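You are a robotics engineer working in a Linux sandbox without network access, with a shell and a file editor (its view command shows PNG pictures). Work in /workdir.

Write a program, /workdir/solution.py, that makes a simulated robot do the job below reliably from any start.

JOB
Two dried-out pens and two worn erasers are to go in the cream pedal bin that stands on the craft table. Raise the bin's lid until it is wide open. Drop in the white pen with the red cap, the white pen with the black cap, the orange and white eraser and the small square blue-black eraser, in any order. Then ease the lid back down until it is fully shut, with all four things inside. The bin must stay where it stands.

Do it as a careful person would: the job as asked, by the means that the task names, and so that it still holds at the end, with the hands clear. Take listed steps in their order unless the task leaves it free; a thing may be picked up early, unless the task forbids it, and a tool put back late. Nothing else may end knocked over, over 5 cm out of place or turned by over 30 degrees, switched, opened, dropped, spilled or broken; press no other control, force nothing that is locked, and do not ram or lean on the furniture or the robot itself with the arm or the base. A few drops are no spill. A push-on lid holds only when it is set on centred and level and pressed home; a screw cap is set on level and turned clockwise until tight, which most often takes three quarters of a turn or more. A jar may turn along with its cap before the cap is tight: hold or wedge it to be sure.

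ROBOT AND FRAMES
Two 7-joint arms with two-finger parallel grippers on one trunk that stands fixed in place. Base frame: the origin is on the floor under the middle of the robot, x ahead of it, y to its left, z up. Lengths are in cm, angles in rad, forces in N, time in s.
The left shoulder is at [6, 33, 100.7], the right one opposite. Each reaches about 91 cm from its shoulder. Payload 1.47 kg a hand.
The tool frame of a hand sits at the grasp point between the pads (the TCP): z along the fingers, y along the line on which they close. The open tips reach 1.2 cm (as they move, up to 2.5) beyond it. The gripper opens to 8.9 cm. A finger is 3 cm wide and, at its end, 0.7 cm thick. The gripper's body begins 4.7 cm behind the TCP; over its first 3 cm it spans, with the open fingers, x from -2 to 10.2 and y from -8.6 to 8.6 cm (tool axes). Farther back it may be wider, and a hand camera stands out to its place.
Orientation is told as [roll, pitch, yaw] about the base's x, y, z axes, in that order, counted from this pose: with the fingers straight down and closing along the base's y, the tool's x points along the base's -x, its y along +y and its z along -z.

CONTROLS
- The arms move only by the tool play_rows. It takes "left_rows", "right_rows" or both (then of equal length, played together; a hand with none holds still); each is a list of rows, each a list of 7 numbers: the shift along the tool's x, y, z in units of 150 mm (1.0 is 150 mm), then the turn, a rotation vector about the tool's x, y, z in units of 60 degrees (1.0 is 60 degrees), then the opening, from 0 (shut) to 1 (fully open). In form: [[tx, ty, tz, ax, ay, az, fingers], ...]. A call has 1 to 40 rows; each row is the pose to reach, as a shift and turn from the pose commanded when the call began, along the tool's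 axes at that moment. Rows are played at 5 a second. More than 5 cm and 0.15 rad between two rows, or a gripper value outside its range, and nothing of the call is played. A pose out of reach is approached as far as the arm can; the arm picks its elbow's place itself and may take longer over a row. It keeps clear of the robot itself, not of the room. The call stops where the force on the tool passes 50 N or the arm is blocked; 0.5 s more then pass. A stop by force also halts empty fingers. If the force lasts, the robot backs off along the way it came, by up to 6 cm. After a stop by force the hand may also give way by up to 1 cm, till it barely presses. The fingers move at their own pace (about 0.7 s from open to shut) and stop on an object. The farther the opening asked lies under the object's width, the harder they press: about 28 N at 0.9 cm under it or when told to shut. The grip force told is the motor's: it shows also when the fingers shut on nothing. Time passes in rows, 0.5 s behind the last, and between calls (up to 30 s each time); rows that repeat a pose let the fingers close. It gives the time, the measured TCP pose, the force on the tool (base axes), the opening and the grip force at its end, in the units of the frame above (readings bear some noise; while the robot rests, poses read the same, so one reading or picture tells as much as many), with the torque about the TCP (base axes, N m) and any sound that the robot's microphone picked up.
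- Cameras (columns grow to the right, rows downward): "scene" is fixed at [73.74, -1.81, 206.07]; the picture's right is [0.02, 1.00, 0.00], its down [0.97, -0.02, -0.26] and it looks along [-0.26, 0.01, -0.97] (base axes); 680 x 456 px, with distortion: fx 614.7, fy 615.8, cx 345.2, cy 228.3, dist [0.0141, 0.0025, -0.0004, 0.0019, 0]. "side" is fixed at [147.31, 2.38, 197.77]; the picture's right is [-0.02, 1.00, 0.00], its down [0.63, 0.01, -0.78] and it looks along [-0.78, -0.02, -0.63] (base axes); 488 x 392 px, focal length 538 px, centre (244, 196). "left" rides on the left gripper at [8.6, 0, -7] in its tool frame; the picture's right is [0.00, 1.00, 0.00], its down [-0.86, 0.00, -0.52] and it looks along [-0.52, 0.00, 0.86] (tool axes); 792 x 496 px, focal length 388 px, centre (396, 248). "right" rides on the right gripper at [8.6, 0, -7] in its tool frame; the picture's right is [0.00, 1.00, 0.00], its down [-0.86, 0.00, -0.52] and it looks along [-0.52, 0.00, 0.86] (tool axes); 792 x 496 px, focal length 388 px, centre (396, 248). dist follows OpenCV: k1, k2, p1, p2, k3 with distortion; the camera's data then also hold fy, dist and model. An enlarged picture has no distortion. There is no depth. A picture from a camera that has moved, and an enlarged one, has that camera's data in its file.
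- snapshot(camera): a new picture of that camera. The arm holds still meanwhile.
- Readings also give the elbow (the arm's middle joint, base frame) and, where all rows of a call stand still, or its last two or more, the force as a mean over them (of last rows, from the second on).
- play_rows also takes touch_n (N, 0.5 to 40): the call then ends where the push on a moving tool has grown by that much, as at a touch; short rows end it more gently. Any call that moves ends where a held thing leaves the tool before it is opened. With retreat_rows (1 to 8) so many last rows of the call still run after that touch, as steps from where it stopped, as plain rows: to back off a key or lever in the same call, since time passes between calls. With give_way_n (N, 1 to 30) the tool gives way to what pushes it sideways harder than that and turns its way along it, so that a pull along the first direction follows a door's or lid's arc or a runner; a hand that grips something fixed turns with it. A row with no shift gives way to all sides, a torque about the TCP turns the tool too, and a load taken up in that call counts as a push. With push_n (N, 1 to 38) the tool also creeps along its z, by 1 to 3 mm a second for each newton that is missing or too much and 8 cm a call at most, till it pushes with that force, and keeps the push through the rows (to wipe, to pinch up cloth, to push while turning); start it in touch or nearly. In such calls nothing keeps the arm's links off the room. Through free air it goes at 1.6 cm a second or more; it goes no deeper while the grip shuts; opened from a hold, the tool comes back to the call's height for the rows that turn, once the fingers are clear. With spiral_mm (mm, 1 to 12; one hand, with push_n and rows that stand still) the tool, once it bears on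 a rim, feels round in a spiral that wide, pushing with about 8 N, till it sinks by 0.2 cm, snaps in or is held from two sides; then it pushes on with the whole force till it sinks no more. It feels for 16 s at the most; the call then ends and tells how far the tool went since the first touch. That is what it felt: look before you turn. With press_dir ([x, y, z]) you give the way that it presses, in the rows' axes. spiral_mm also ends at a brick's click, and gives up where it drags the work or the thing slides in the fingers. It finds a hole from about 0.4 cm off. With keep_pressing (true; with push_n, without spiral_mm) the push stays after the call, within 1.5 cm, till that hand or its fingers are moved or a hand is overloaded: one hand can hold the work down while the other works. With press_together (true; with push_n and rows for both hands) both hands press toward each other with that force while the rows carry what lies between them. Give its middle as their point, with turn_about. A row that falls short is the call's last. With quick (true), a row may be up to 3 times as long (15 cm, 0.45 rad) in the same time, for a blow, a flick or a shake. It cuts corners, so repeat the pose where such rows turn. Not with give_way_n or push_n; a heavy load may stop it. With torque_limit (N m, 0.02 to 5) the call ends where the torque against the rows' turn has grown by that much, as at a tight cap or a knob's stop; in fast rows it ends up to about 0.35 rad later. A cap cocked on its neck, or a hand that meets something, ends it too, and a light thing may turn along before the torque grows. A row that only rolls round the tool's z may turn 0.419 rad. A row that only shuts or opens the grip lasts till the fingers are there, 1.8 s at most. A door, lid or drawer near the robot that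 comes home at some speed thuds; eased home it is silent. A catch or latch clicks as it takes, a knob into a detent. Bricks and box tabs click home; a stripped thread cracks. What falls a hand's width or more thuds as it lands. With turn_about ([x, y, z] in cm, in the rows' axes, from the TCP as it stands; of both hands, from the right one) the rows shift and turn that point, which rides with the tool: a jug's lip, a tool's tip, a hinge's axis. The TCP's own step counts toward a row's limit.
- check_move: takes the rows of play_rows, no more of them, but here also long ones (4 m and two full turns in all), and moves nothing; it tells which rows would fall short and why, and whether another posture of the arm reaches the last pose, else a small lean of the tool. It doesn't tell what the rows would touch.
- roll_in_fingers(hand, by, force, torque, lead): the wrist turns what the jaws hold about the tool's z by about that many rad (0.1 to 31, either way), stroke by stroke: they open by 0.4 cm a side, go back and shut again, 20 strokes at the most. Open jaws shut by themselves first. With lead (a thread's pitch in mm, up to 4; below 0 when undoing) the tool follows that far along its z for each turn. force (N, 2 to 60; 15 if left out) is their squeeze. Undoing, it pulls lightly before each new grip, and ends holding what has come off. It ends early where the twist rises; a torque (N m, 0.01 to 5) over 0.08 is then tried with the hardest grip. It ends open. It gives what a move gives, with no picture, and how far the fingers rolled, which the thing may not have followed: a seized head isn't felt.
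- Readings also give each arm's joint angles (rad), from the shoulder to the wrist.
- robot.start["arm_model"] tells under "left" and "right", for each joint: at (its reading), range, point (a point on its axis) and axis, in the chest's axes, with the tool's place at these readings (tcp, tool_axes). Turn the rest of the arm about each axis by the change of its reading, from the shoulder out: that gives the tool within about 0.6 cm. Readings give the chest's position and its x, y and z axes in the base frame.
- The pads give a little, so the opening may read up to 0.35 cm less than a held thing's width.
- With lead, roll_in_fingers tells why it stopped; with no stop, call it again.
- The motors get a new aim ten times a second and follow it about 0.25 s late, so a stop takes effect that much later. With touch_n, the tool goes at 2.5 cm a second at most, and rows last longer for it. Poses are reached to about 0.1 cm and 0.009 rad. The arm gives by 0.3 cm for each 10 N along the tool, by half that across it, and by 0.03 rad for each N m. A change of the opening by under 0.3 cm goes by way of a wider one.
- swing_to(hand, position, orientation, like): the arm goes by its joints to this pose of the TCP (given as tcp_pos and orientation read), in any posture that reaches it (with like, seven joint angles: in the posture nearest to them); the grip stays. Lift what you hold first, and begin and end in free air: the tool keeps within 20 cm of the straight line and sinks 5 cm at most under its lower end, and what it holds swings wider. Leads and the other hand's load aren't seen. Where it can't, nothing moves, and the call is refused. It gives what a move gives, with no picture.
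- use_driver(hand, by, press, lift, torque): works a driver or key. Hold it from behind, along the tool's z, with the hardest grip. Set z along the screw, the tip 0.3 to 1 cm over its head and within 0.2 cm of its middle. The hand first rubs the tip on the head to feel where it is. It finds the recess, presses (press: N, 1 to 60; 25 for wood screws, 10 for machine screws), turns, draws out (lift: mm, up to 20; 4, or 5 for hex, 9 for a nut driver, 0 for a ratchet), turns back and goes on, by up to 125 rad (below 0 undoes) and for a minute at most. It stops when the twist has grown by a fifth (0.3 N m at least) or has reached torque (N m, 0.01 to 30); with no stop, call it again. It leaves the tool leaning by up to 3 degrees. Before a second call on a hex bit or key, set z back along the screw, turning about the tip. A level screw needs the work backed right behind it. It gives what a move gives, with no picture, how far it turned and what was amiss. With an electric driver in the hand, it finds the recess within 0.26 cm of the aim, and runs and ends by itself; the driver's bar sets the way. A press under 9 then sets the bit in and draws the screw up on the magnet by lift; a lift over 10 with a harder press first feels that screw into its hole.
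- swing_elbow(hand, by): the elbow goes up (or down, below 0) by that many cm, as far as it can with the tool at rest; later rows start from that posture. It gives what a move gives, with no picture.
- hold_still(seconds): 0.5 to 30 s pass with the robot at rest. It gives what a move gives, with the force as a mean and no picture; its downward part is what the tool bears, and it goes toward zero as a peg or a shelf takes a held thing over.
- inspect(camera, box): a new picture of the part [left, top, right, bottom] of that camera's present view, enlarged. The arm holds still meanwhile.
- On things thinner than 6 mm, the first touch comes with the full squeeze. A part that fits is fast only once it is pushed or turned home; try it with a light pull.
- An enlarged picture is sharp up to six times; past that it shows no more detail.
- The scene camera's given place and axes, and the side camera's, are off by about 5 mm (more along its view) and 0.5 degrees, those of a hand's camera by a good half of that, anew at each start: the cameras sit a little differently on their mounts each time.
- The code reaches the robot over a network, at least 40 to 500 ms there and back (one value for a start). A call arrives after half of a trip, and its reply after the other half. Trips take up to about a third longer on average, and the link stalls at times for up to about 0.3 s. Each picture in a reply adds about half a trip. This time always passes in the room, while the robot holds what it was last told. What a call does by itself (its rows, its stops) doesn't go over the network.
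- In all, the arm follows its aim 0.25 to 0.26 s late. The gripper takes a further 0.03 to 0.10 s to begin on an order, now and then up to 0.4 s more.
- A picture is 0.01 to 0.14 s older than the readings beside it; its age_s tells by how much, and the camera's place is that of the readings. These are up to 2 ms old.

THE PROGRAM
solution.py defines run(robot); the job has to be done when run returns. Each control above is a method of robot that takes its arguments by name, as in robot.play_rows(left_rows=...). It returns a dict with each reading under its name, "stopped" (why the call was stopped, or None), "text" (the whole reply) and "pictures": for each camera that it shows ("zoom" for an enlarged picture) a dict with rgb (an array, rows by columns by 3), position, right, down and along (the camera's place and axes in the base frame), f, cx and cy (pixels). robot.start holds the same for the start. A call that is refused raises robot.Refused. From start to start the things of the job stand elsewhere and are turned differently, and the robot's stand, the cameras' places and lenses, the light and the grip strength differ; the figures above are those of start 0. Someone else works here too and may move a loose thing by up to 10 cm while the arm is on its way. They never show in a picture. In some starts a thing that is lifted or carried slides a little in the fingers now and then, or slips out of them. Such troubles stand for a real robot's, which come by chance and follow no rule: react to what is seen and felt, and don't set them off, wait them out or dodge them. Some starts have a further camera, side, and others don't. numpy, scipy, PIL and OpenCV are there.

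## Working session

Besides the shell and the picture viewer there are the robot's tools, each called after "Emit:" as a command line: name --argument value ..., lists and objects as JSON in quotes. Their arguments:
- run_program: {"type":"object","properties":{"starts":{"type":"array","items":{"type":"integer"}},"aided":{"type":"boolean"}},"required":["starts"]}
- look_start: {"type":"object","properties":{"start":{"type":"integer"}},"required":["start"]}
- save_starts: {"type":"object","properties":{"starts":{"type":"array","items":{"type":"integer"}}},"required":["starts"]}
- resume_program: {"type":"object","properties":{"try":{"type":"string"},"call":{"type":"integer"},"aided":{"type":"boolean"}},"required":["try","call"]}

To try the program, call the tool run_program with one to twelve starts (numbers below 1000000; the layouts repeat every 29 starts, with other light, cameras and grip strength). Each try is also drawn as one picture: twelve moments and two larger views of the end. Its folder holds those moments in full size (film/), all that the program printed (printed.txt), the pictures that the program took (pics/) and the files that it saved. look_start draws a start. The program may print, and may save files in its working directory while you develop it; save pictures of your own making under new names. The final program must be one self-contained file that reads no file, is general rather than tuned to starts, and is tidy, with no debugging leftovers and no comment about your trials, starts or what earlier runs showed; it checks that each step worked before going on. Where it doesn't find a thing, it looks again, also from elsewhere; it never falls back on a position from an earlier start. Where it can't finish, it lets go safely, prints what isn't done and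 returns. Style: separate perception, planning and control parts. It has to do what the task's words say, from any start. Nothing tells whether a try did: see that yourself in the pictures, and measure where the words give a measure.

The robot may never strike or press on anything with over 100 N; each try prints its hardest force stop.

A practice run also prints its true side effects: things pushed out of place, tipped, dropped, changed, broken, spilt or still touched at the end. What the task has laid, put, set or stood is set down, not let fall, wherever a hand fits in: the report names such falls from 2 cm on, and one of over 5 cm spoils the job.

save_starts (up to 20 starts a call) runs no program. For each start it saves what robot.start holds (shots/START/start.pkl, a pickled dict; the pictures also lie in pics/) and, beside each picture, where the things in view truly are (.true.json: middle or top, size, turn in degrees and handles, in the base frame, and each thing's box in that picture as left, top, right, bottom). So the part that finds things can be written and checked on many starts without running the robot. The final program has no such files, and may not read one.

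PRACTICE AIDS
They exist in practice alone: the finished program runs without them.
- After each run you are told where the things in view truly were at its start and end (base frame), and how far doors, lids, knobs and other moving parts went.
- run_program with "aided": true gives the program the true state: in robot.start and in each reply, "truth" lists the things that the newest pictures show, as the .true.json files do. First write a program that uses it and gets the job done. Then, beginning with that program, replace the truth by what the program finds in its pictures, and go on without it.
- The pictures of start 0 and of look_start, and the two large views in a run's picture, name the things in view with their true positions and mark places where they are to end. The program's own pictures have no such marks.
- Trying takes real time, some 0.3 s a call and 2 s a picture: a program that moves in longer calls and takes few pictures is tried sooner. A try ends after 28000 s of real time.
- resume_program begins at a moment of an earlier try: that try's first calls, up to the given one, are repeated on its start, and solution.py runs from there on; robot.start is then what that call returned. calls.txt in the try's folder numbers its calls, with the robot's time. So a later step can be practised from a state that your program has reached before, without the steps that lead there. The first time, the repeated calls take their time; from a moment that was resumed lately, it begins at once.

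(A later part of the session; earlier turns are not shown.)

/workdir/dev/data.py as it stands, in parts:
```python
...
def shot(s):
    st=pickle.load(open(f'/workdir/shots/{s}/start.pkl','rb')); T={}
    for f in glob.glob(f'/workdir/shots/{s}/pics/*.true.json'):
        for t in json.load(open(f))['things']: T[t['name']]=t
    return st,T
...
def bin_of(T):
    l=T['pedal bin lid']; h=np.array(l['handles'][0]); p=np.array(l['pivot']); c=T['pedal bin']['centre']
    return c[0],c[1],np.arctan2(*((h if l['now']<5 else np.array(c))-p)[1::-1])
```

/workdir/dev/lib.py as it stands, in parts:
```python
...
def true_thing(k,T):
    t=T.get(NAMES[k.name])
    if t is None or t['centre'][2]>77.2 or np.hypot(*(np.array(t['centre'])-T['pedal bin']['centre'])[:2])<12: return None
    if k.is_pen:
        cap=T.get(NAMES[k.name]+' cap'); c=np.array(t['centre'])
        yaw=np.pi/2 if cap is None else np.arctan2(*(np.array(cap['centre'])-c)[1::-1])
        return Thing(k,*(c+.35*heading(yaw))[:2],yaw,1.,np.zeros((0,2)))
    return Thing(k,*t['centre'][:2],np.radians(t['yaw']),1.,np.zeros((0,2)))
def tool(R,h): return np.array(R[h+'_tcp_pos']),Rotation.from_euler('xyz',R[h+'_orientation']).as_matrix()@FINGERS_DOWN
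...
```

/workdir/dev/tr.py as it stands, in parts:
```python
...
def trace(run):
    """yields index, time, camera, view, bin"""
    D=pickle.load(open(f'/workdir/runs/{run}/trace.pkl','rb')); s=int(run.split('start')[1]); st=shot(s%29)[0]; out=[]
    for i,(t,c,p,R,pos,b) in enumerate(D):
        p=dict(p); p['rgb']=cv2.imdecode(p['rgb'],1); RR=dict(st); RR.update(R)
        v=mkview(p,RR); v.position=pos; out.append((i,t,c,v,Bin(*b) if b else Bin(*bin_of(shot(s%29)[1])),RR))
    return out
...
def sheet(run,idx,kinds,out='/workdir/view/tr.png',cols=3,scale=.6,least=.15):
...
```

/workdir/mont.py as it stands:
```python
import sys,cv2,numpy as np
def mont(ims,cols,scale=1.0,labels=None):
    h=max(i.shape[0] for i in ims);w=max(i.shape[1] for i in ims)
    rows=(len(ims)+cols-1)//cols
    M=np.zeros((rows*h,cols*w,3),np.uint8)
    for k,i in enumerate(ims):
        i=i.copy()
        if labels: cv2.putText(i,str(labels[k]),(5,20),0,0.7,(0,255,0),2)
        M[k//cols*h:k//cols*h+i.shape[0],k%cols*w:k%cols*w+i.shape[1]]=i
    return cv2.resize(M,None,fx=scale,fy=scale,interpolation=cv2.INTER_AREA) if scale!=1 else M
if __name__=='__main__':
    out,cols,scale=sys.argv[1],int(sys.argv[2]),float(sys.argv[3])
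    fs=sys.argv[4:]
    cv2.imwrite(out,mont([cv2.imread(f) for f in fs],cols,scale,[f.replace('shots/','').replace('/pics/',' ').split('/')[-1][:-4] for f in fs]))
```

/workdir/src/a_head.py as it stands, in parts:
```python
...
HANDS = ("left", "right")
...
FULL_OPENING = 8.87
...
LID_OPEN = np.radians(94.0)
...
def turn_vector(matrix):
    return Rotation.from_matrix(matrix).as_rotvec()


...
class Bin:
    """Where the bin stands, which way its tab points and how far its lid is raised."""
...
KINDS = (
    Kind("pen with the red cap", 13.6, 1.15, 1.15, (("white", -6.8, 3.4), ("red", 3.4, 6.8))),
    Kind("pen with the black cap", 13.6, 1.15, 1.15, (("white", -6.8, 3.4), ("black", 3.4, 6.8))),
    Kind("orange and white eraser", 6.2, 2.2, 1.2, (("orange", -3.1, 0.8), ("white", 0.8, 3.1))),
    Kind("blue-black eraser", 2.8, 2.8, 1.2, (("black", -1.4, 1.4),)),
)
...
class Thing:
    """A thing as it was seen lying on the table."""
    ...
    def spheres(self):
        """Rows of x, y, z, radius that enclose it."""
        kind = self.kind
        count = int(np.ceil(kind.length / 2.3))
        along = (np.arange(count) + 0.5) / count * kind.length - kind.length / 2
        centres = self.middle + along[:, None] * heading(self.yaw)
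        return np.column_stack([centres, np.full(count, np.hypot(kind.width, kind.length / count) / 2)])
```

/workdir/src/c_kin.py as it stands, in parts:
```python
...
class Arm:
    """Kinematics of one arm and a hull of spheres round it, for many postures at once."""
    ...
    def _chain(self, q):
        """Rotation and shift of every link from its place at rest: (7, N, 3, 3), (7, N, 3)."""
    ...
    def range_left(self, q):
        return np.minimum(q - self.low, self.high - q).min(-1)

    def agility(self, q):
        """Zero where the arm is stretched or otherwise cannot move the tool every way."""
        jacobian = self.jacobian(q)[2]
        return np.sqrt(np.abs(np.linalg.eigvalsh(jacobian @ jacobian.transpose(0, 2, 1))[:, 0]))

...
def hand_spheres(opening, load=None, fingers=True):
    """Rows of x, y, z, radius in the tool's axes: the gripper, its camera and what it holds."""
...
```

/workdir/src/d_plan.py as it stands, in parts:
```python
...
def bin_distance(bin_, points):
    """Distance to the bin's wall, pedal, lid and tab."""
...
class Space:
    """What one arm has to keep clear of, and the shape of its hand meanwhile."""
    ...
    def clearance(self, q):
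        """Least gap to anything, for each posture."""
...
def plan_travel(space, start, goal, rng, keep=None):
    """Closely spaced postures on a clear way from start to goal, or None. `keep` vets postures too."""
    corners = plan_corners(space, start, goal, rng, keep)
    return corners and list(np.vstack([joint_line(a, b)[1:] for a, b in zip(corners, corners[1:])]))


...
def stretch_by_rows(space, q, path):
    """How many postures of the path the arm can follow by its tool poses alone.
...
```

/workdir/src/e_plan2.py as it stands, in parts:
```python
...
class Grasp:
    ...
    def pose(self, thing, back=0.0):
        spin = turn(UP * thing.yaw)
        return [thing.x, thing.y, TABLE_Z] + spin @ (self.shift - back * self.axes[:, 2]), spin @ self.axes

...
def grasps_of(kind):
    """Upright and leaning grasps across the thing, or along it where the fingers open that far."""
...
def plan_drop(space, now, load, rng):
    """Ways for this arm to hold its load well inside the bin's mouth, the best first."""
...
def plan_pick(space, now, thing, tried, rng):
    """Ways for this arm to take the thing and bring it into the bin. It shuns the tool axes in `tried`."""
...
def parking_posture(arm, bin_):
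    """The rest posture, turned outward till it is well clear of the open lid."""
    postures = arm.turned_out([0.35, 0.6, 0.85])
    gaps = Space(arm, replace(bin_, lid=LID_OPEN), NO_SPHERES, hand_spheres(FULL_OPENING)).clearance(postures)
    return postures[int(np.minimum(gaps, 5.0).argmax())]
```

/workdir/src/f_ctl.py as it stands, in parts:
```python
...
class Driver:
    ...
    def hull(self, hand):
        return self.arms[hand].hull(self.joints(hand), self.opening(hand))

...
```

View /workdir/view/tr.png

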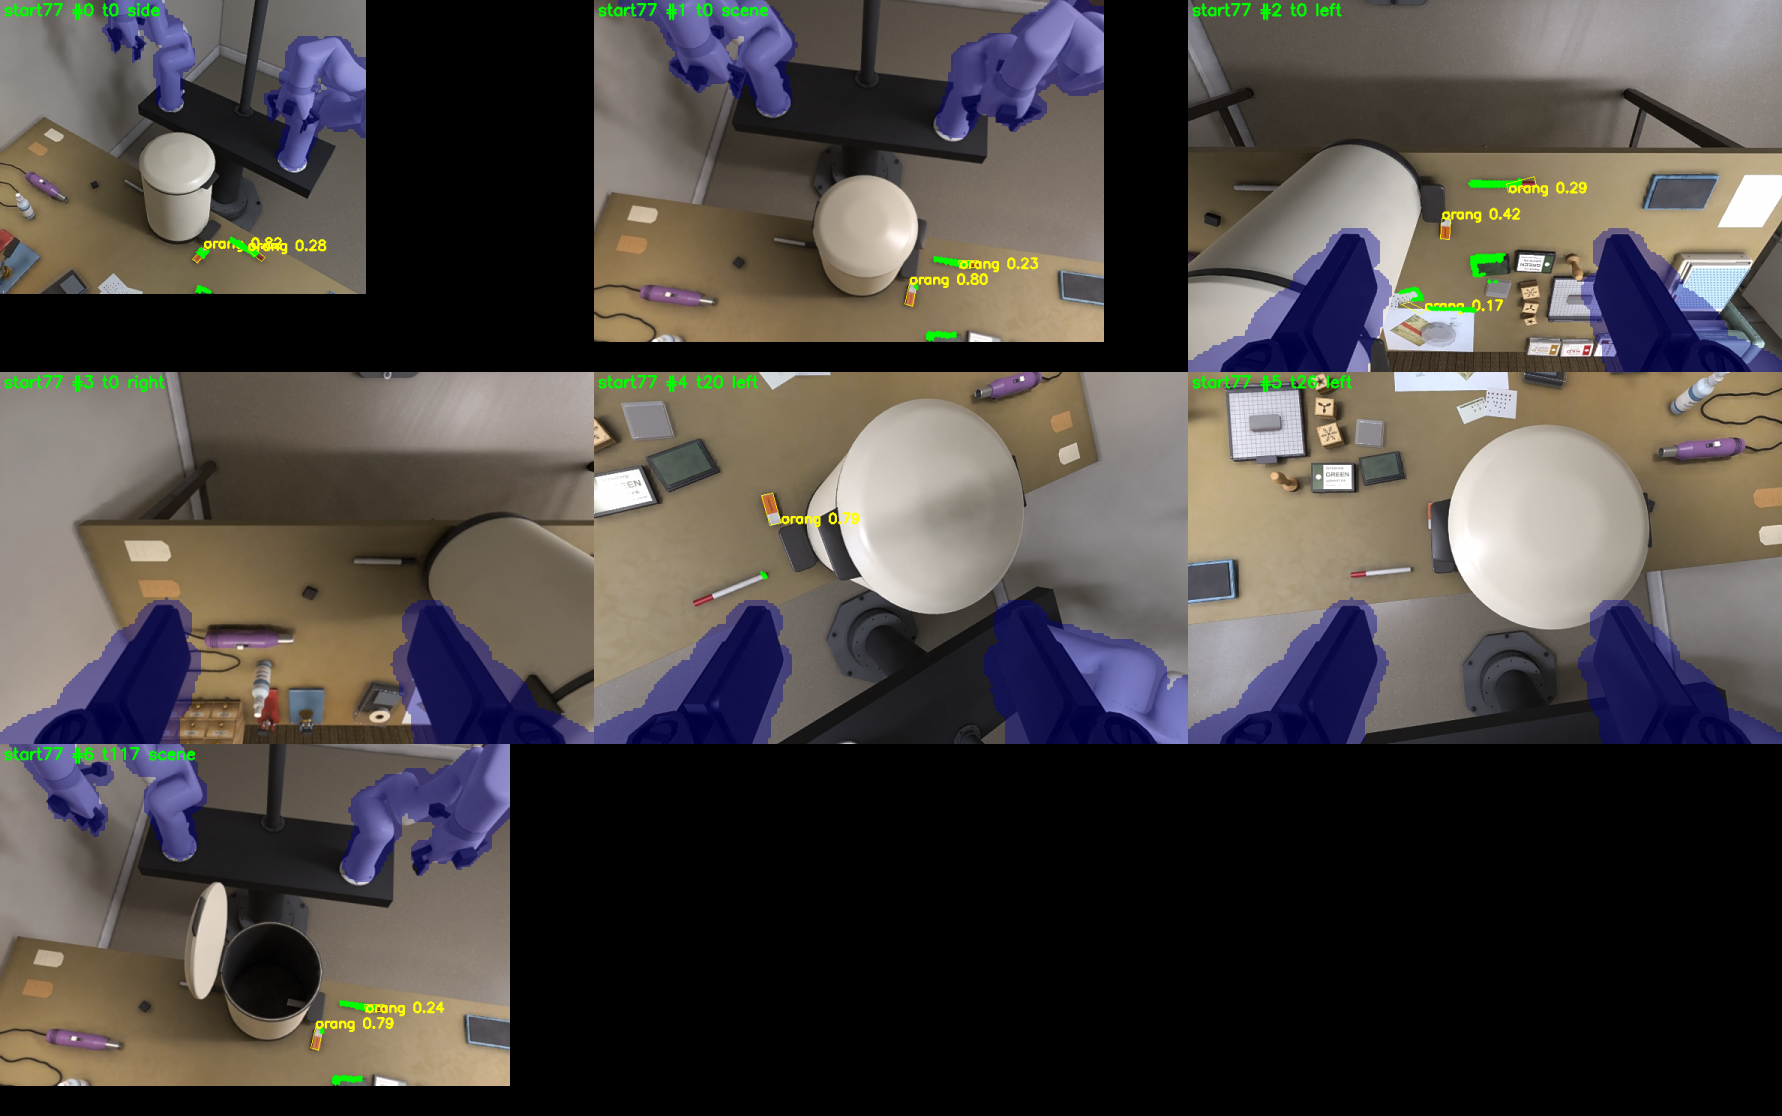

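```bash
cd /workdir/dev && cat data.py; cat > t_p2.py <<'E'
from lib import *
import time
def setup(s,lid=LID_OPEN):
    st,T=shot(s); b=Bin(*bin_of(T),lid); arms={h:Arm(st,h) for h in HANDS}
    park={h:parking_posture(arms[h],b) for h in HANDS}
    sp={h:Space(arms[h],b,arms[o].hull(park[o],FULL_OPENING),hand_spheres(FULL_OPENING)) for h,o in (HANDS,HANDS[::-1])}
    return st,T,b,arms,park,sp
def picks(s,t,rng):
    st,T,b,arms,park,sp=setup(s)
    return sorted([p for h in HANDS for p in plan_pick(sp[h],park[h],t,[],rng)],key=lambda p:p.cost)
if __name__=='__main__':
  rng=np.random.default_rng(0)
  for s in range(29):
    st,T,b,arms,park,sp=setup(s); out=[]
    for k in KINDS:
        t=true_thing(k,T)
        if t is None: out.append('   none      '); continue
        t0=time.time(); P=picks(s,t,rng)
        gap=(bin_distance(b,t.spheres()[:,:3])-t.spheres()[:,3]).min()
        out.append('g%4.1f c%5.1f%s'%(gap,P[0].cost,P[0].hand[0]) if P else 'g%4.1f NOPLAN '%gap)
    print(s,'bin %.0f %.0f %.0f'%(b.x,b.y,np.degrees(b.yaw)),' | '.join(out),'%.1fs'%(time.time()-t0),flush=True)
E
python t_p2.py
```

```text
"""Labelled pictures for development: (id, tag, camera, picture, truth-by-name, readings, start-dict)."""
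import pickle,glob,json,cv2,numpy as np,os,functools
def shot(s):
    st=pickle.load(open(f'/workdir/shots/{s}/start.pkl','rb')); T={}
    for f in glob.glob(f'/workdir/shots/{s}/pics/*.true.json'):
        for t in json.load(open(f))['things']: T[t['name']]=t
    return st,T
def entries(run,tags=None):
    D=pickle.load(open(f'/workdir/runs/{run}/data.pkl','rb')); out=[]
    s=int(run.split('start')[1]); st=shot(s)[0] if os.path.exists(f'/workdir/shots/{s}') else shot(s%29)[0]
    for e in D:
        if tags and e[0] not in tags: continue
        if e[2]['rgb'].ndim<3: e[2]['rgb']=cv2.imdecode(e[2]['rgb'],1)
        R=dict(st); 
        if len(e)>4: R.update(e[4])
        out.append((e[0],e[1],e[2],e[3],R))
    return out
RUNS=['018_start0','018_start10','018_start17','018_start19','018_start22','018_start5','018_start6','018_start9','017_start16','017_start3','014_start26','008_start27']
def bin_of(T):
    l=T['pedal bin lid']; h=np.array(l['handles'][0]); p=np.array(l['pivot']); c=T['pedal bin']['centre']
    return c[0],c[1],np.arctan2(*((h if l['now']<5 else np.array(c))-p)[1::-1])
0 bin 59 -1 13 g11.4 c  2.4l | g 7.6 c  4.8r | g 6.5 c  2.5l | g13.1 c  4.4r 1.6s
1 bin 59 -11 -3 g10.8 c  3.2r | g14.6 c  2.7r | g23.8 c  3.7l | g13.3 c  2.9r 1.6s
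2 bin 58 1 -2 g 9.3 c  3.2l | g 8.8 c  4.3r | g17.3 c  2.9l | g19.5 c  2.8r 0.9s
3 bin 54 5 -175 g13.9 c  2.0l | g10.8 c  1.9l | g23.7 c  2.1l | g22.5 c  1.9r 1.6s
4 bin 51 -0 -90 g15.6 c  1.8r | g12.6 c  2.0r | g20.1 c  2.9l | g 2.3 c  2.4r 1.7s
5 bin 53 -11 -173 g22.9 c  2.1r | g-0.8 c  2.2r | g28.8 c  2.7l | g 8.7 c  1.4r 1.0s
6 bin 51 -5 -81 g11.7 c  3.6l | g 9.6 c  1.7r | g 3.2 c  1.7r | g 6.2 c  1.4r 1.6s
7 bin 56 -1 -3 g16.6 c  3.0l | g12.1 c  3.3r | g11.7 c  3.1l | g20.2 c  2.2r 0.9s
8 bin 57 -6 13 g13.5 c  2.7l | g 9.1 c  4.5r | g28.3 c  2.8l | g21.3 c  4.7r 1.0s
9 bin 52 -12 -91 g25.0 c  1.9r | g 7.2 c  1.9r | g31.4 c  2.3r | g 6.7 c  1.6r 1.6s
10 bin 50 -10 105 g17.2 c  2.1r | g 5.8 c  1.8l | g 2.0 c  8.1r | g18.9 c  2.2l 1.8s
11 bin 56 -14 -81 g22.6 c  1.8r | g 7.1 c  1.8r | g 8.5 c  4.3r | g12.5 c  1.7r 1.0s
12 bin 54 -2 -102 g12.0 c  1.7r | g 9.1 c  2.0r | g13.6 c  2.2l | g18.1 c  1.9r 1.5s
13 bin 50 -1 97 g11.7 c  2.4r | g11.2 c  2.0l | g11.7 c  1.8l | g23.5 c  2.8r 1.6s
14 bin 59 -6 5 g23.4 c  3.3l | g 4.7 c  4.6r | g19.0 c  3.9l | g10.7 c  5.3r 0.9s
15 bin 59 2 -7 g15.8 c  4.1l | g 9.3 c  3.0r | g11.4 c  3.2l | g12.5 c  2.8r 1.4s
16 bin 65 -5 180 g18.5 c  2.4r | g 7.4 c  2.1r | g 6.4 c  1.7r | g 2.4 c  3.7l 1.3s
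17 bin 60 -30 180 g18.5 c  1.4r | g 7.4 c  1.5r | g 2.1 c  8.5r | g10.7 c  1.7r 1.1s
18 bin 48 -1 -98 g11.4 c  2.8l | g 2.8 c  1.5r | g25.0 c  2.6l | g22.4 c  1.9r 1.1s
19 bin 58 7 88 g 5.1 c  2.0l | g 2.1 c  3.3r | g 0.3 c 10.1l | g23.5 c  2.7r 0.8s
20 bin 62 10 15 g12.6 c  2.7l | g10.2 c  5.8r | g 8.4 c  3.0l | g23.2 c  4.1l 2.2s
21 bin 53 6 97 g 9.1 c  2.1l | g11.2 c  2.0l | g15.9 c  2.0l | g16.0 c  2.3l 1.7s
22 bin 44 5 88 g 3.6 c  1.6l | g 5.8 c  3.5r | g 3.9 c  1.6l | g24.1 c  2.5r 1.0s
23 bin 53 -1 -92 g14.2 c  2.6l | g 9.1 c  2.0r | g 2.6 c  3.3l | g19.3 c  1.9r 1.6s
24 bin 46 6 109 g 3.6 c  2.5l | g 7.6 c  2.5r | g16.8 c  1.6l | g26.5 c  2.3r 1.8s
25 bin 57 -12 -87 g11.5 c  4.0r | g 4.3 c  1.8r | g27.0 c  4.6l | g 7.1 c  1.8r 1.0s
26 bin 67 -1 3 g16.7 c  3.7l | g12.9 c  5.0r | g10.5 c  3.8l | g13.3 c  5.7r 1.4s
27 bin 59 3 -93 g15.6 c  2.0r | g 9.5 c  1.9r | g11.9 c  2.2l | g 9.7 c  2.0r 1.5s
28 bin 63 5 -14 g10.8 c  3.9l | g 7.5 c  2.8r | g 4.8 c  5.3l | g23.1 c  3.1r 0.8s
```

```bash
cd /workdir/dev && cat ../runs/021_start75/printed.txt; echo; cat ../runs/021_start71/printed.txt; echo; cat ../runs/021_start76/printed.txt; sed -n 1,12p ../runs/021_start75/calls.txt | cut -c1-220; python tr.py 021_start75
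```

```text
L(52,-30) L(52,-30) BIN 60.17 -29.61 yaw 181.0 (+90: -89.0) n=6 
ARC right c4.8 0>94 t=62 seen 94 
red ca t=77 (40.6 2.3 90 s0.98) 0.6/s1.00 0.6/s1.00 r c1.4/0.0 w1.12 <thud> 
black  t=115 (41.9 -49.2 89 s1.00) 0.2/s1.00 0.4/s0.99 r c3.1/1.5 w1.23 <thud> 
orange t=153 (64.0 -13.1 16 s0.77) 0.7/s0.97 l c14.6/1.5 NOGRIP 
orange t=179 (63.5 -13.5 18 s0.97) 0.4/s0.92 0.2/s0.86 r c14.4/3.8 w6.28 NOTRAVEL right True NOTRAVEL right True NOTRAVEL right True NOTRAVEL right True NOTRAVEL right False NOTRAVEL right False NOTRAVEL right False NOTRAVEL right False NOTIN [ 64. -13.  76.] AFAR 
orange t=240 (64.4 -12.1 20 s0.99) (63.6 -13.3 18 s1.00) (63.6 -13.3 17 s0.98) r c10.5/1.5 w6.19 <thud> 
blue-b t=286 (47.1 -51.2 33 s0.90) 0.5/s0.73 0.5/s0.79 r c4.0/0.3 w2.81 <thud> 
ARC right c3.9 94>0 t=398 seen 0 Done: all four things are in the bin and its lid is shut.
cpu 29 t 409

L(49,7) L(49,7) BIN 49.70 -1.07 yaw 96.5 (+90: -173.5) n=6 
ARC right c0.7 0>94 t=79 seen 95 
red ca t=97 (30.8 26.7 90 s1.00) 0.2/s1.00 0.3/s0.99 r c2.7/0.0 w1.12 <thud> 
black  t=131 (32.0 -24.3 89 s1.00) 0.2/s0.78 0.3/s0.62 l c3.2/1.2 w1.24 NOTRAVEL left True <thud> 
orange t=176 (44.2 31.1 -61 s1.00) 0.5/s0.99 0.5/s0.98 l c1.8/0.0 w2.19 <thud> 
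blue-b t=206 (35.4 -36.5 -1 s0.68) 0.4/s0.91 0.4/s0.89 r c2.6/0.3 w2.81 <thud> <thud> 
ARC right c0.5 94>0 t=306 seen 0 Done: all four things are in the bin and its lid is shut.
cpu 26 t 319

L(48,-9) L(47,-9) BIN 48.27 -0.74 yaw 261.9 (+90: -8.1) n=6 
ARC left c0.9 0>94 t=70 seen 94 
red ca t=83 (36.1 26.7 90 s1.00) 0.3/s0.95 0.3/s0.89 l c3.0/0.0 w1.09 <thud> 
black  t=122 (37.4 -24.1 89 s0.98) 0.5/s0.92 0.5/s0.93 r c1.5/0.0 w1.11 <thud> 
orange t=163 (47.8 40.1 -116 s1.00) 0.3/s1.00 0.3/s0.99 l c2.7/0.0 w2.20 
  NOTARR t=187 left stopped in row 9 (left hand): the held thing left the tool; the commanded pose is now the measured one [10.  38.5 -2.8] [-0.7, 0.5, 0.9] w0.00 <thud> NOTRAVEL left True NOTIN [57. 35. 76.] AFAR 
orange t=190 (53.1 38.4 -113 s0.85) (53.0 36.9 -112 s0.87) (53.0 37.0 -113 s0.82) l c7.3/1.5 NOGRIP 
orange t=206 (53.0 37.0 -113 s0.82) 0.3/s0.81 0.3/s0.73 l c12.9/1.2 w2.15 NOTIN [53. 37. 76.] AFAR 
orange t=243 (54.0 41.3 -110 s0.95) (53.9 39.3 -108 s0.81) l c9.1/0.3 NOGRIP 
orange t=261 (53.9 39.3 -108 s0.81) 0.4/s0.90 0.2/s0.83 l c16.8/2.8 w2.25 <thud> 
blue-b t=296 (41.2 -40.5 -7 s0.87) (41.6 -42.6 -6 s0.93) (41.6 -42.5 -5 s0.88) r c1.5/0.0 w2.84 
  NOTARR t=333 right stopped in row 11 (right hand): the held thing left the tool; the commanded pose is now the measured one [  0.5 -23.1   1. ] [1.6, 1.9, -1.1] w0.01 <thud> NOTRAVEL right True NOTIN [ 48. -26.  76.] AFAR 
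blue-b t=338 (48.3 -32.5 74 s0.56) 
  NOTARR t=349 right None [ 0.1 -0.5  0. ] [0.0, 0.5, 0.1] w0.01 (48.7 -33.9 75 s0.91) (48.7 -33.9 74 s0.93) r c1.6/0.0 w2.80 <thud> <thud> 
ARC left c0.6 94>0 t=426 seen 0 Done: all four things are in the bin and its lid is shut.
cpu 38 t 439
1 4.2 s play_rows
2 5.5 s swing_elbow
3 11.0 s play_rows
4 12.3 s swing_to
5 12.8 s snapshot
6 16.0 s play_rows
7 16.4 s snapshot
8 24.0 s play_rows
9 28.7 s play_rows
10 32.8 s play_rows
11 34.4 s play_rows
12 36.9 s play_rows
021_start75 [(0, 0, 'si'), (1, 0, 'sc'), (2, 0, 'le'), (3, 0, 'ri'), (4, 12, 'ri'), (5, 16, 'ri'), (6, 77, 'sc'), (7, 88, 'ri'), (8, 91, 'ri'), (9, 124, 'ri'), (10, 127, 'ri'), (11, 177, 'le'), (12, 198, 'ri'), (13, 201, 'ri'), (14, 240, 'si'), (15, 240, 'sc'), (16, 258, 'ri'), (17, 261, 'ri'), (18, 310, 'ri'), (19, 313, 'ri'), (20, 351, 'sc'), (21, 409, 'sc')]
```

```bash
cd /workdir/dev && cat > t_p3.py <<'E'
from tr import *
import time
D=trace('021_start75')
i,t,c,v,b,R=D[12]
st=shot(17)[0]
arms={h:Arm(st,h) for h in HANDS}
q=np.array(R['right_joint angles']); print(q, R['right_tcp_pos'], R['right_gripper_width'], R['left_joint angles'])
th=Thing(KINDS[2],63.5,-13.5,np.radians(18),1,np.zeros((0,2)))
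p,A=tool(R,'right')
g=min(grasps_of(KINDS[2]),key=lambda g:np.linalg.norm(turn_vector(g.pose(th)[1].T@A))+abs(g.width-6.2))
print(g.cost,g.width,g.pose(th,g.entry_back)[0])
load=g.load(th)
sp=Space(arms['right'],b,arms['left'].hull(np.array(R['left_joint angles']),8.87),hand_spheres(6.28,load))
print('clear',sp.clearance(q),'agil',arms['right'].agility(q),'range',arms['right'].range_left(q))
rng=np.random.default_rng(0)
drops=plan_drop(sp,q,load,rng)
for d in drops:
    t0=time.time(); P=plan_travel(sp,q,d.posture,rng); print(d.cost,d.posture.round(2),sp.clearance(d.posture),P and len(P),time.time()-t0)
sheet('021_start75',[11,12,13,15,16,17],[KINDS[2]])
E
python t_p3.py; awk '$2>195 && $2<240' ../runs/021_start75/calls.txt
```

```text
[ 0.876  0.873 -0.194  0.859 -0.454  1.7   -1.148] [59.11, 0.28, 96.67] 8.54 [1.152, -0.895, -0.567, 1.705, -0.538, 2.171, -2.342]
3.8392053250320437 6.2 [59.04776648  0.20256582 96.72803666]
clear [2.5391125] agil [0.05969933] range 0.91136
0.9729837190595573 [ 0.42  0.2  -0.46  1.29  0.12  1.62 -0.74] [6.01151217] 23 0.13391518592834473
0.9952796356881646 [ 0.63  0.22 -0.64  1.28  0.09  1.62  0.53] [5.32000317] 44 0.17890310287475586
1.0490402161213956 [ 0.36  0.22 -0.36  1.22  0.08  1.72  0.23] [4.98544095] 37 0.16498947143554688
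1.0540027185352718 [ 0.09  0.19 -0.07  1.3   0.04  1.62 -0.69] [6.01151217] 24 0.1516718864440918
66 196.0 s play_rows
67 197.7 s play_rows
68 198.2 s snapshot
69 201.4 s play_rows
70 201.8 s snapshot
71 203.7 s play_rows
72 207.1 s play_rows
73 209.1 s play_rows
74 213.0 s play_rows
75 219.1 s play_rows
76 229.5 s play_rows
77 231.2 s play_rows
78 235.2 s play_rows
```

View /workdir/view/tr.png

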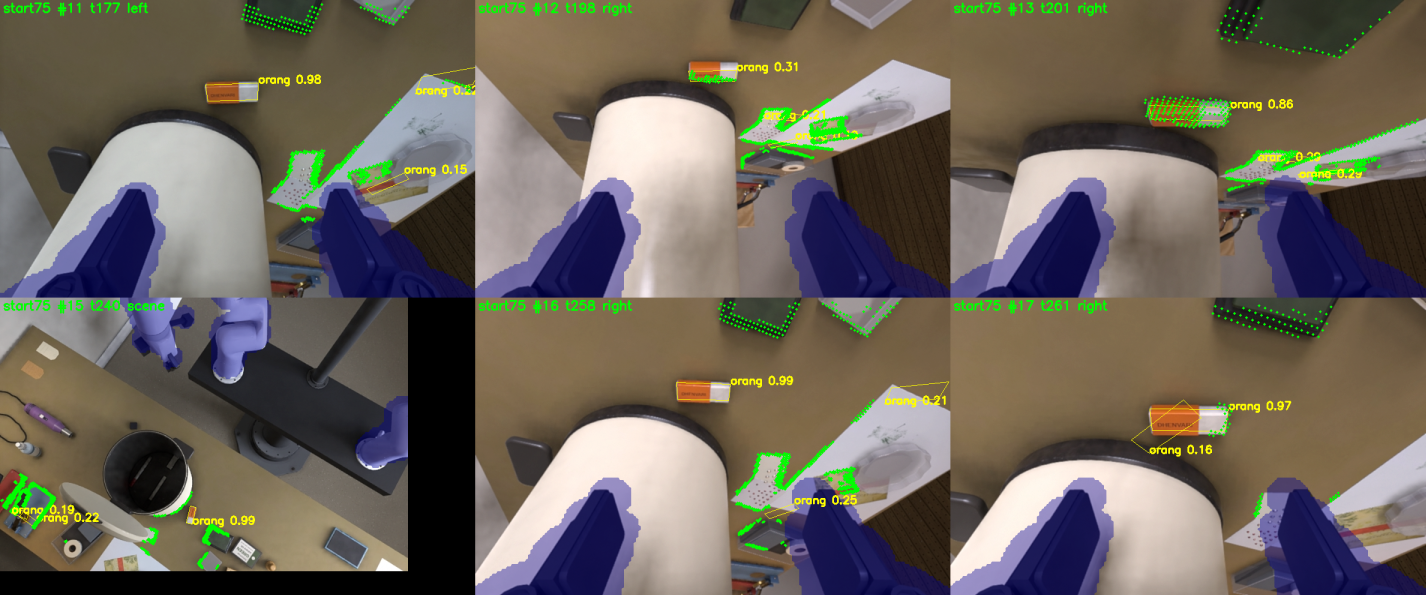

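```bash
cd /workdir && cat > solution.py <<'E'
def run(robot):
    for k,v in robot.start.items():
        if k not in('pictures','arm_model'): print(k,v)
E
```

```text
(no output)
```

Emit:
resume_program --try "021_start75" --call 75

```text
start 75: the program ran to its end; ended at 219 s after 0 calls; force stops 0; side effects: eraser is still touched; picture: runs/022_start75/film.png
truly, at the start (base frame, cm): pedal bin lid middle [59.9, -30.0, 112.3], turned to -0.0 degrees (shut 0.0, open 94.0); eraser middle [63.5, -13.4, 76.6], turned 17.0 degrees; pedal bin middle [60.0, -30.0, 93.2], turned -90.0 degrees; navy eraser block middle [47.1, -51.5, 76.6], turned 123.0 degrees; black fine liner middle [42.1, -49.7, 76.6], turned 0.0 degrees; red fine liner middle [41.0, 1.4, 76.6], turned 0.0 degrees; pedal middle [45.0, -30.0, 79.9], turned to -0.0 degrees (shut 0.0, open 6.0)
truly, at the end (base frame, cm): pedal bin lid middle [74.8, -30.0, 123.4], turned to 94.0 degrees (shut 0.0, open 94.0); eraser middle [60.1, 0.3, 94.6], turned 17.0 degrees; pedal bin middle [60.0, -30.0, 93.2], turned -90.0 degrees; navy eraser block middle [47.1, -51.5, 76.6], turned 123.0 degrees; black fine liner middle [63.4, -29.4, 79.0], turned -89.0 degrees; red fine liner middle [60.1, -38.3, 79.0], turned 89.0 degrees; green ink pad middle [65.5, -0.5, 76.8], turned -84.0 degrees; green ink pad lid middle [64.0, 10.5, 76.6], turned -94.0 degrees; square stamp block middle [74.0, 1.5, 76.6], turned -99.0 degrees; snowflake stamp middle [73.5, 10.0, 77.2], turned -78.0 degrees; felt ink blender middle [63.2, 20.0, 79.3], turned -90.0 degrees; holly stamp middle [80.0, 10.5, 77.2], turned -98.0 degrees; star stamp middle [86.0, 11.0, 77.2], turned -70.0 degrees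; stamping platform lid middle [78.0, 24.0, 78.0], turned to -0.2 degrees (shut 0.0, open 115.0); greeting cling stamp middle [77.5, 24.0, 77.5], turned -90.0 degrees; stamping platform middle [78.0, 24.0, 77.2], turned -90.0 degrees
truly, parts that move: pedal bin lid turns from 0 (shut) to 94 (open) degrees: -0 at the start, -0 to 94 on the way, 94 at the end; pedal turns from 0 (shut) to 6 (open) degrees: -0 at the start, -0 to -0 on the way, -0 at the end; heat tool switch slides from 0 (shut) to 8 (open) mm: 0 at the start, 0 to 0 on the way, 0 at the end; stamping platform lid turns from 0 (shut) to 115 (open) degrees: -0.2 at the start, -0.2 to -0.2 on the way, -0.2 at the end
stopped None
text t: 219.1
left_tcp_pos: [31.07, 42.2, 122.8]
left_orientation: [-0.002, -0.005, 0.354]
left_contact_force: [-0.4, 0.4, 0.3]
left_mean force: [0.04, -0.03, 0.02]
left_torque: [-0.01, 0.01, -0.01]
left_gripper_width: 8.6
left_grasp_force: 0.0
left_joint angles: [1.152, -0.894, -0.567, 1.705, -0.538, 2.171, -2.342]
left_elbow: [0.46, 52.32, 122.29]
right_tcp_pos: [60.02, 0.74, 96.83]
right_orientation: [0.003, -0.662, -1.321]
right_contact_force: [0.3, -0.2, 0.3]
right_mean force: [0.09, 0.12, -0.07]
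right_torque: [0.02, 0.01, 0.0]
right_gripper_width: 6.3
right_grasp_force: 27.1
right_joint angles: [0.831, 1.152, -0.241, 0.356, -0.396, 1.925, -1.208]
right_elbow: [26.5, -12.5, 107.9]
right joints allow a turn about the tool's z of: [4.363, -1.92]
chest position: [0.01, 0.0, 100.7]
chest axes: [[1.0, 0.0, 0.0], [0.0, 1.0, 0.0], [0.0, 0.0, 1.0]]
t 219.1
left_tcp_pos [31.07, 42.2, 122.8]
left_orientation [-0.002, -0.005, 0.354]
left_contact_force [-0.4, 0.4, 0.3]
left_mean force [0.04, -0.03, 0.02]
left_torque [-0.01, 0.01, -0.01]
left_gripper_width 8.6
left_grasp_force 0.0
left_joint angles [1.152, -0.894, -0.567, 1.705, -0.538, 2.171, -2.342]
left_elbow [0.46, 52.32, 122.29]
right_tcp_pos [60.02, 0.74, 96.83]
right_orientation [0.003, -0.662, -1.321]
right_contact_force [0.3, -0.2, 0.3]
right_mean force [0.09, 0.12, -0.07]
right_torque [0.02, 0.01, 0.0]
right_gripper_width 6.3
right_grasp_force 27.1
right_joint angles [0.831, 1.152, -0.241, 0.356, -0.396, 1.925, -1.208]
right_elbow [26.5, -12.5, 107.9]
right joints allow a turn about the tool's z of [4.363, -1.92]
chest position [0.01, 0.0, 100.7]
chest axes [[1.0, 0.0, 0.0], [0.0, 1.0, 0.0], [0.0, 0.0, 1.0]]
```

```bash
cd /workdir/dev && cat > t_p3.py <<'E'
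from tr import *
import time
np.set_printoptions(precision=3,suppress=True,linewidth=200)
D=trace('021_start75')
i,t,c,v,b,R=D[12]
st=shot(17)[0]
arms={h:Arm(st,h) for h in HANDS}; arm=arms['right']
q0=np.array(R['right_joint angles']); q=np.array([0.831, 1.152, -0.241, 0.356, -0.396, 1.925, -1.208])
print(arm.low,arm.high)
th=Thing(KINDS[2],63.5,-13.5,np.radians(18),1,np.zeros((0,2)))
p,A=tool(R,'right')
g=min(grasps_of(KINDS[2]),key=lambda g:np.linalg.norm(turn_vector(g.pose(th)[1].T@A))+abs(g.width-6.2))
load=g.load(th)
sp=Space(arm,b,arms['left'].hull(np.array(R['left_joint angles']),8.87),hand_spheres(6.28,load))
print('clear',sp.clearance(q),'agil',arm.agility(q),'range',arm.range_left(q),arm.pose(q)[0],arm.pose(q0)[0])
for e in np.arange(0,1.2,.1):
    x=q.copy(); x[3]=e; r,s=arm._chain(x); w=r[4,0]@arm.points[4]+s[4,0]; print('%.1f %.3f %.2f'%(e,arm.agility(x)[0],np.linalg.norm(w-arm.points[0])),end=' | ')
print()
rng=np.random.default_rng(0)
drops=plan_drop(sp,q0,load,rng)
for d in drops:
    t0=time.time(); P=plan_travel(sp,q,d.posture,rng); print(d.cost,d.posture.round(2),sp.clearance(d.posture),P and len(P),time.time()-t0, P and stretch_by_rows(sp,q,P))
E
python t_p3.py
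```

```text
[-3.054 -2.025 -3.054 -0.052 -3.054 -1.658 -3.054] [3.054 2.059 3.054 3.159 3.054 3.107 3.054]
clear [2.746] agil [0.005] range 0.40836 [[60.066  0.667 96.891]] [[59.133  0.274 96.678]]
0.0 0.050 63.59 | 0.1 0.038 64.15 | 0.2 0.025 64.55 | 0.3 0.012 64.79 | 0.4 0.001 64.87 | 0.5 0.014 64.79 | 0.6 0.027 64.55 | 0.7 0.039 64.15 | 0.8 0.052 63.59 | 0.9 0.065 62.87 | 1.0 0.077 62.00 | 1.1 0.089 60.97 | 
0.9729837190595573 [ 0.42  0.2  -0.46  1.29  0.12  1.62 -0.74] [6.012] None 0.561755895614624 None
0.9952796356881646 [ 0.63  0.22 -0.64  1.28  0.09  1.62  0.53] [5.32] None 0.5367934703826904 None
1.0490402161213956 [ 0.36  0.22 -0.36  1.22  0.08  1.72  0.23] [4.985] None 0.5591564178466797 None
1.0540027185352718 [ 0.09  0.19 -0.07  1.3   0.04  1.62 -0.69] [6.012] None 0.5547575950622559 None
```

```bash
cd /workdir/dev && python tr.py 021_start76 && python -c "
from tr import *
sheet('021_start76',[14,15,16,17,18,19,20,21,22,23,24,25],[KINDS[2]],cols=3,scale=.7,least=.4)"
```

```text
021_start76 [(0, 0, 'si'), (1, 0, 'sc'), (2, 0, 'le'), (3, 0, 'ri'), (4, 9, 'ri'), (5, 14, 'ri'), (6, 83, 'sc'), (7, 93, 'le'), (8, 95, 'le'), (9, 141, 'ri'), (10, 143, 'ri'), (11, 173, 'le'), (12, 176, 'le'), (13, 190, 'si'), (14, 190, 'sc'), (15, 202, 'le'), (16, 204, 'le'), (17, 215, 'le'), (18, 218, 'le'), (19, 243, 'si'), (20, 243, 'sc'), (21, 260, 'le'), (22, 269, 'le'), (23, 271, 'le'), (24, 319, 'ri'), (25, 321, 'ri'), (26, 338, 'si'), (27, 338, 'sc'), (28, 353, 'ri'), (29, 355, 'ri'), (30, 382, 'sc'), (31, 439, 'sc')]
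```

View /workdir/view/tr.png

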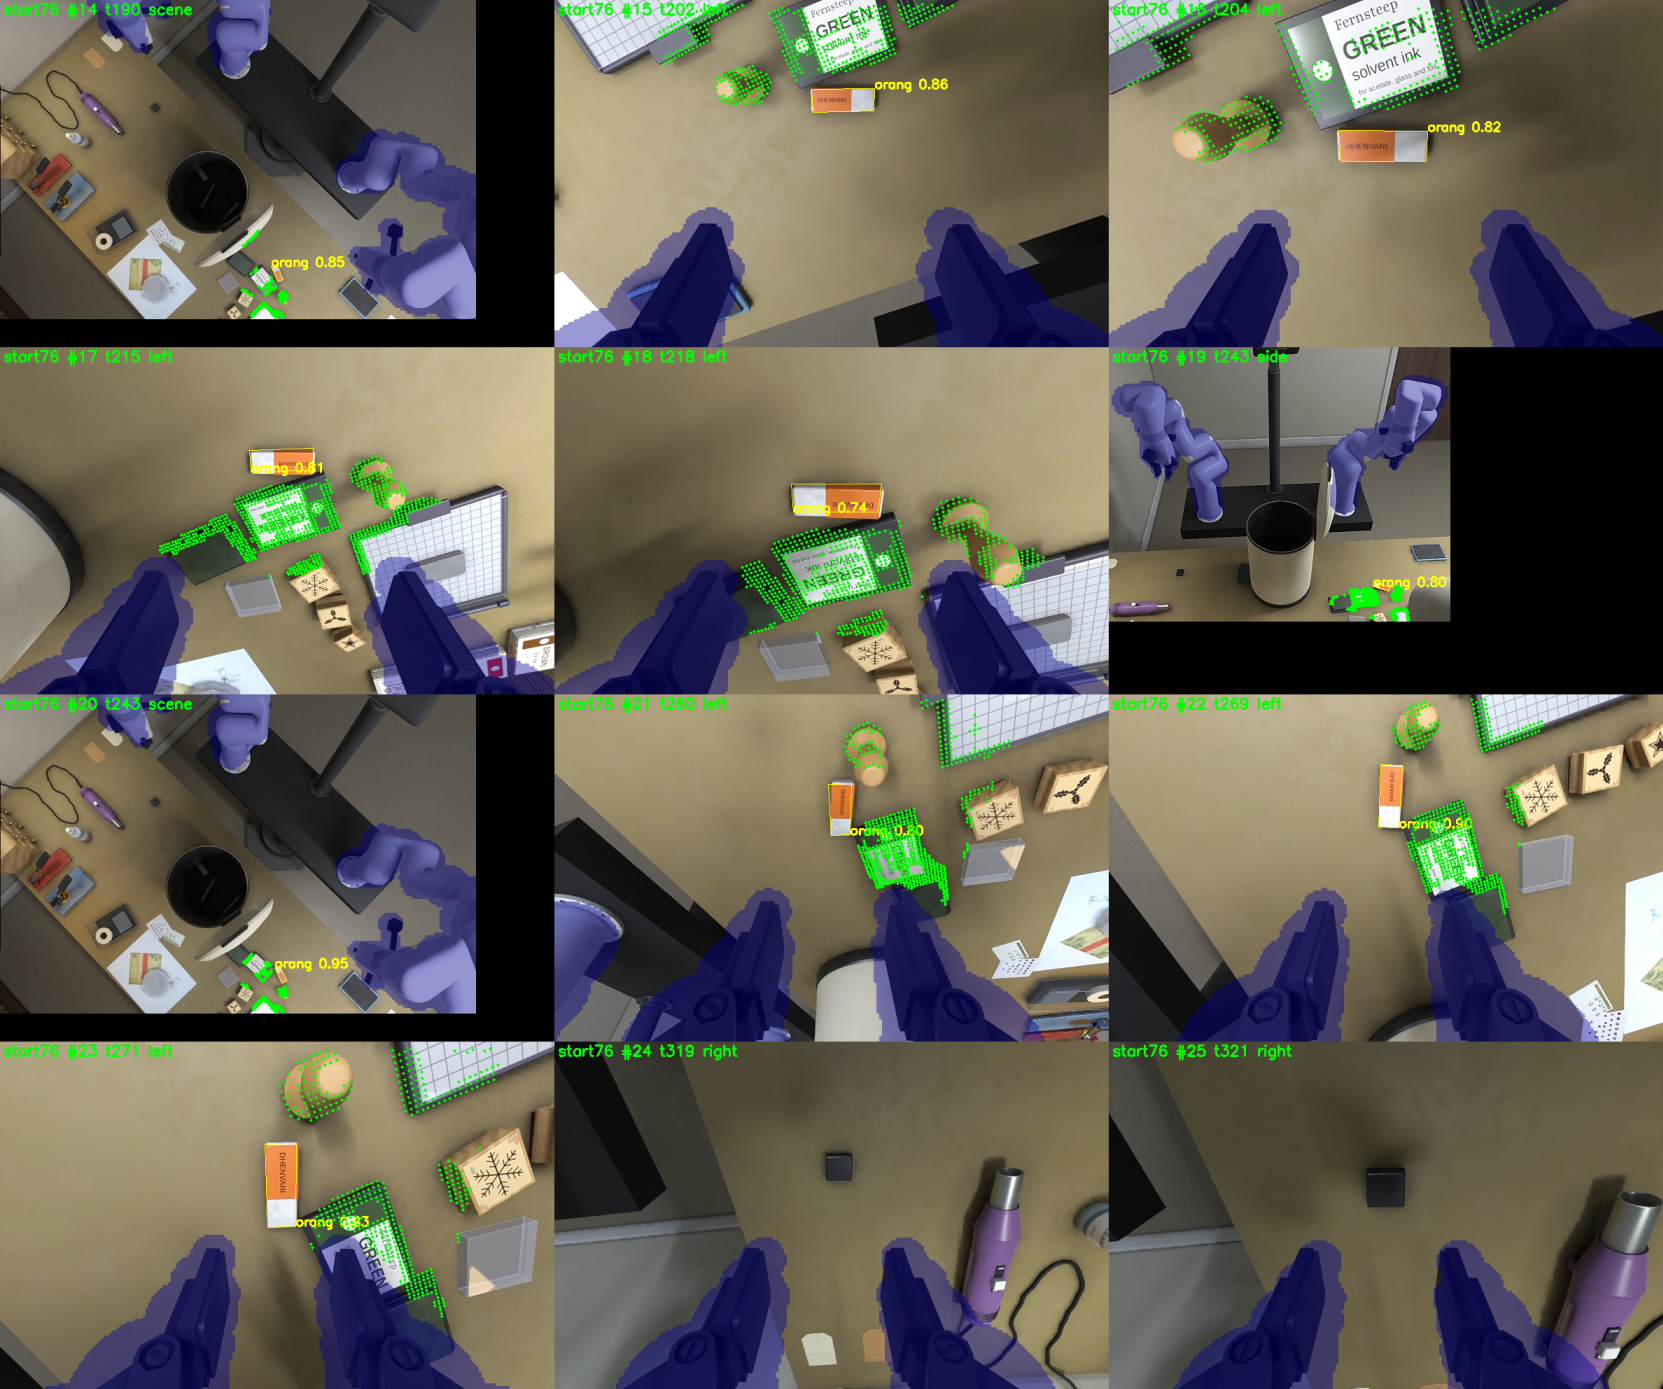

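```bash
cd /workdir && awk '$2>200 && $2<245' runs/021_start76/calls.txt; cat > solution.py <<'E'
import cv2
def run(robot):
    print(robot.start['text'])
    for c in ('left','scene','side'):
        robot.snapshot(camera=c)
    print(robot.hold_still(seconds=1)['left_gripper_width'])
E
```

```text
86 200.5 s swing_elbow
87 202.1 s play_rows
88 202.1 s snapshot
89 204.3 s play_rows
90 204.3 s snapshot
91 206.5 s play_rows
92 208.6 s play_rows
93 215.4 s play_rows
94 215.5 s snapshot
95 217.5 s play_rows
96 217.6 s snapshot
97 218.8 s play_rows
98 221.8 s play_rows
99 223.8 s play_rows
100 226.8 s play_rows
101 227.6 s play_rows
102 236.2 s play_rows
103 236.9 s play_rows
104 238.0 s swing_elbow
105 241.6 s play_rows
106 242.6 s swing_elbow
107 242.7 s snapshot
108 242.8 s snapshot
```

Emit:
resume_program --try "021_start76" --call 99

```text
start 76: the program ran to its end; ended at 226 s after 4 calls; force stops 0; side effects: green pad/cap is still touched; picture: runs/023_start76/film.png
truly, at the start (base frame, cm): pedal bin lid middle [48.4, -0.9, 112.3], turned to -0.0 degrees (shut 0.0, open 94.0); eraser middle [47.6, 40.0, 76.6], turned -116.0 degrees; pedal bin middle [48.4, -0.8, 93.2], turned -8.0 degrees; navy eraser block middle [41.8, -42.5, 76.6], turned 84.0 degrees; black fine liner middle [37.1, -24.7, 76.6], turned 0.0 degrees; red fine liner middle [36.0, 26.4, 76.6], turned 0.0 degrees
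truly, at the end (base frame, cm): pedal bin lid middle [50.5, 13.8, 123.4], turned to 94.0 degrees (shut 0.0, open 94.0); eraser middle [54.0, 39.2, 76.6], turned -112.0 degrees; pedal bin middle [48.4, -0.8, 93.2], turned -8.0 degrees; navy eraser block middle [41.8, -42.5, 76.6], turned 84.0 degrees; black fine liner middle [48.5, 8.1, 79.0], turned 91.0 degrees; red fine liner middle [50.0, -2.6, 79.0], turned 106.0 degrees; green ink pad lid middle [58.1, 32.0, 76.6], turned -87.0 degrees; felt ink blender middle [58.2, 45.0, 79.3], turned -90.0 degrees; snowflake stamp middle [68.5, 35.0, 77.2], turned -78.0 degrees; green ink pad middle [60.4, 22.3, 76.8], turned -87.0 degrees; square stamp block middle [69.0, 26.5, 76.6], turned -99.0 degrees; holly stamp middle [75.0, 35.5, 77.2], turned -98.0 degrees; stamping platform lid middle [73.0, 49.0, 78.0], turned to -0.2 degrees (shut 0.0, open 115.0); stamping platform middle [73.0, 49.0, 77.2], turned -90.0 degrees; star stamp middle [81.0, 36.0, 77.2], turned -70.0 degrees; black fine liner cap middle [43.1, 8.0, 79.0], turned 91.0 degrees
truly, parts that move: pedal bin lid turns from 0 (shut) to 94 (open) degrees: -0 at the start, -0 to 94 on the way, 94 at the end; pedal turns from 0 (shut) to 6 (open) degrees: -0 at the start, -0 to -0 on the way, -0 at the end; stamping platform lid turns from 0 (shut) to 115 (open) degrees: -0.2 at the start, -0.2 to -0.2 on the way, -0.2 at the end; heat tool switch slides from 0 (shut) to 8 (open) mm: 0 at the start, 0 to 0 on the way, 0 at the end; stamp cleaner pump slides from 0 (shut) to 6 (open) mm: -0 at the start, -0 to -0 on the way, -0 at the end
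t: 223.8
left_tcp_pos: [53.3, 36.81, 78.52]
left_orientation: [-0.005, 0.002, -0.387]
left_contact_force: [-1.5, -1.6, 9.6]
left_mean force: [-0.32, 0.26, 11.76]
left_torque: [-0.12, -0.04, -0.06]
left_gripper_width: 2.18
left_grasp_force: 22.1
left_joint angles: [0.621, 0.415, -0.707, 2.203, 0.445, 0.668, 2.353]
left_elbow: [20.47, 26.58, 125.96]
right_tcp_pos: [30.95, -42.15, 123.01]
right_orientation: [-0.003, 0.0, -0.351]
right_contact_force: [0.4, 0.1, -0.4]
right_mean force: [0.13, -0.25, 0.11]
right_torque: [-0.01, 0.0, 0.0]
right_gripper_width: 3.59
right_grasp_force: 0.0
right_joint angles: [0.759, -0.721, -0.51, 1.726, -0.374, 2.042, -2.604]
right_elbow: [-3.73, -45.61, 125.7]
left joints allow a turn about the tool's z of: [6.283, -1.047]
chest position: [-0.02, -0.01, 100.69]
chest axes: [[1.0, 0.0, 0.0002], [0.0, 1.0, 0.0001], [-0.0002, -0.0001, 1.0]]
2.18
```

```bash
cd /workdir && ls runs/023_start76/pics runs/023_start76/film
```

```text
runs/023_start76/film:
00_0s.png
01_13s.png
02_41s.png
03_55s.png
04_75s.png
05_88s.png
06_113s.png
07_131s.png
08_160s.png
09_180s.png
10_215s.png
11_226s.png

runs/023_start76/pics:
126_left.json
126_left.png
127_scene.json
127_scene.png
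128_side.json
128_side.png
```

View /workdir/runs/023_start76/pics/001_left.png

```text
The path /workdir/runs/023_start76/pics/001_left.png does not exist. Please provide a valid path.
```

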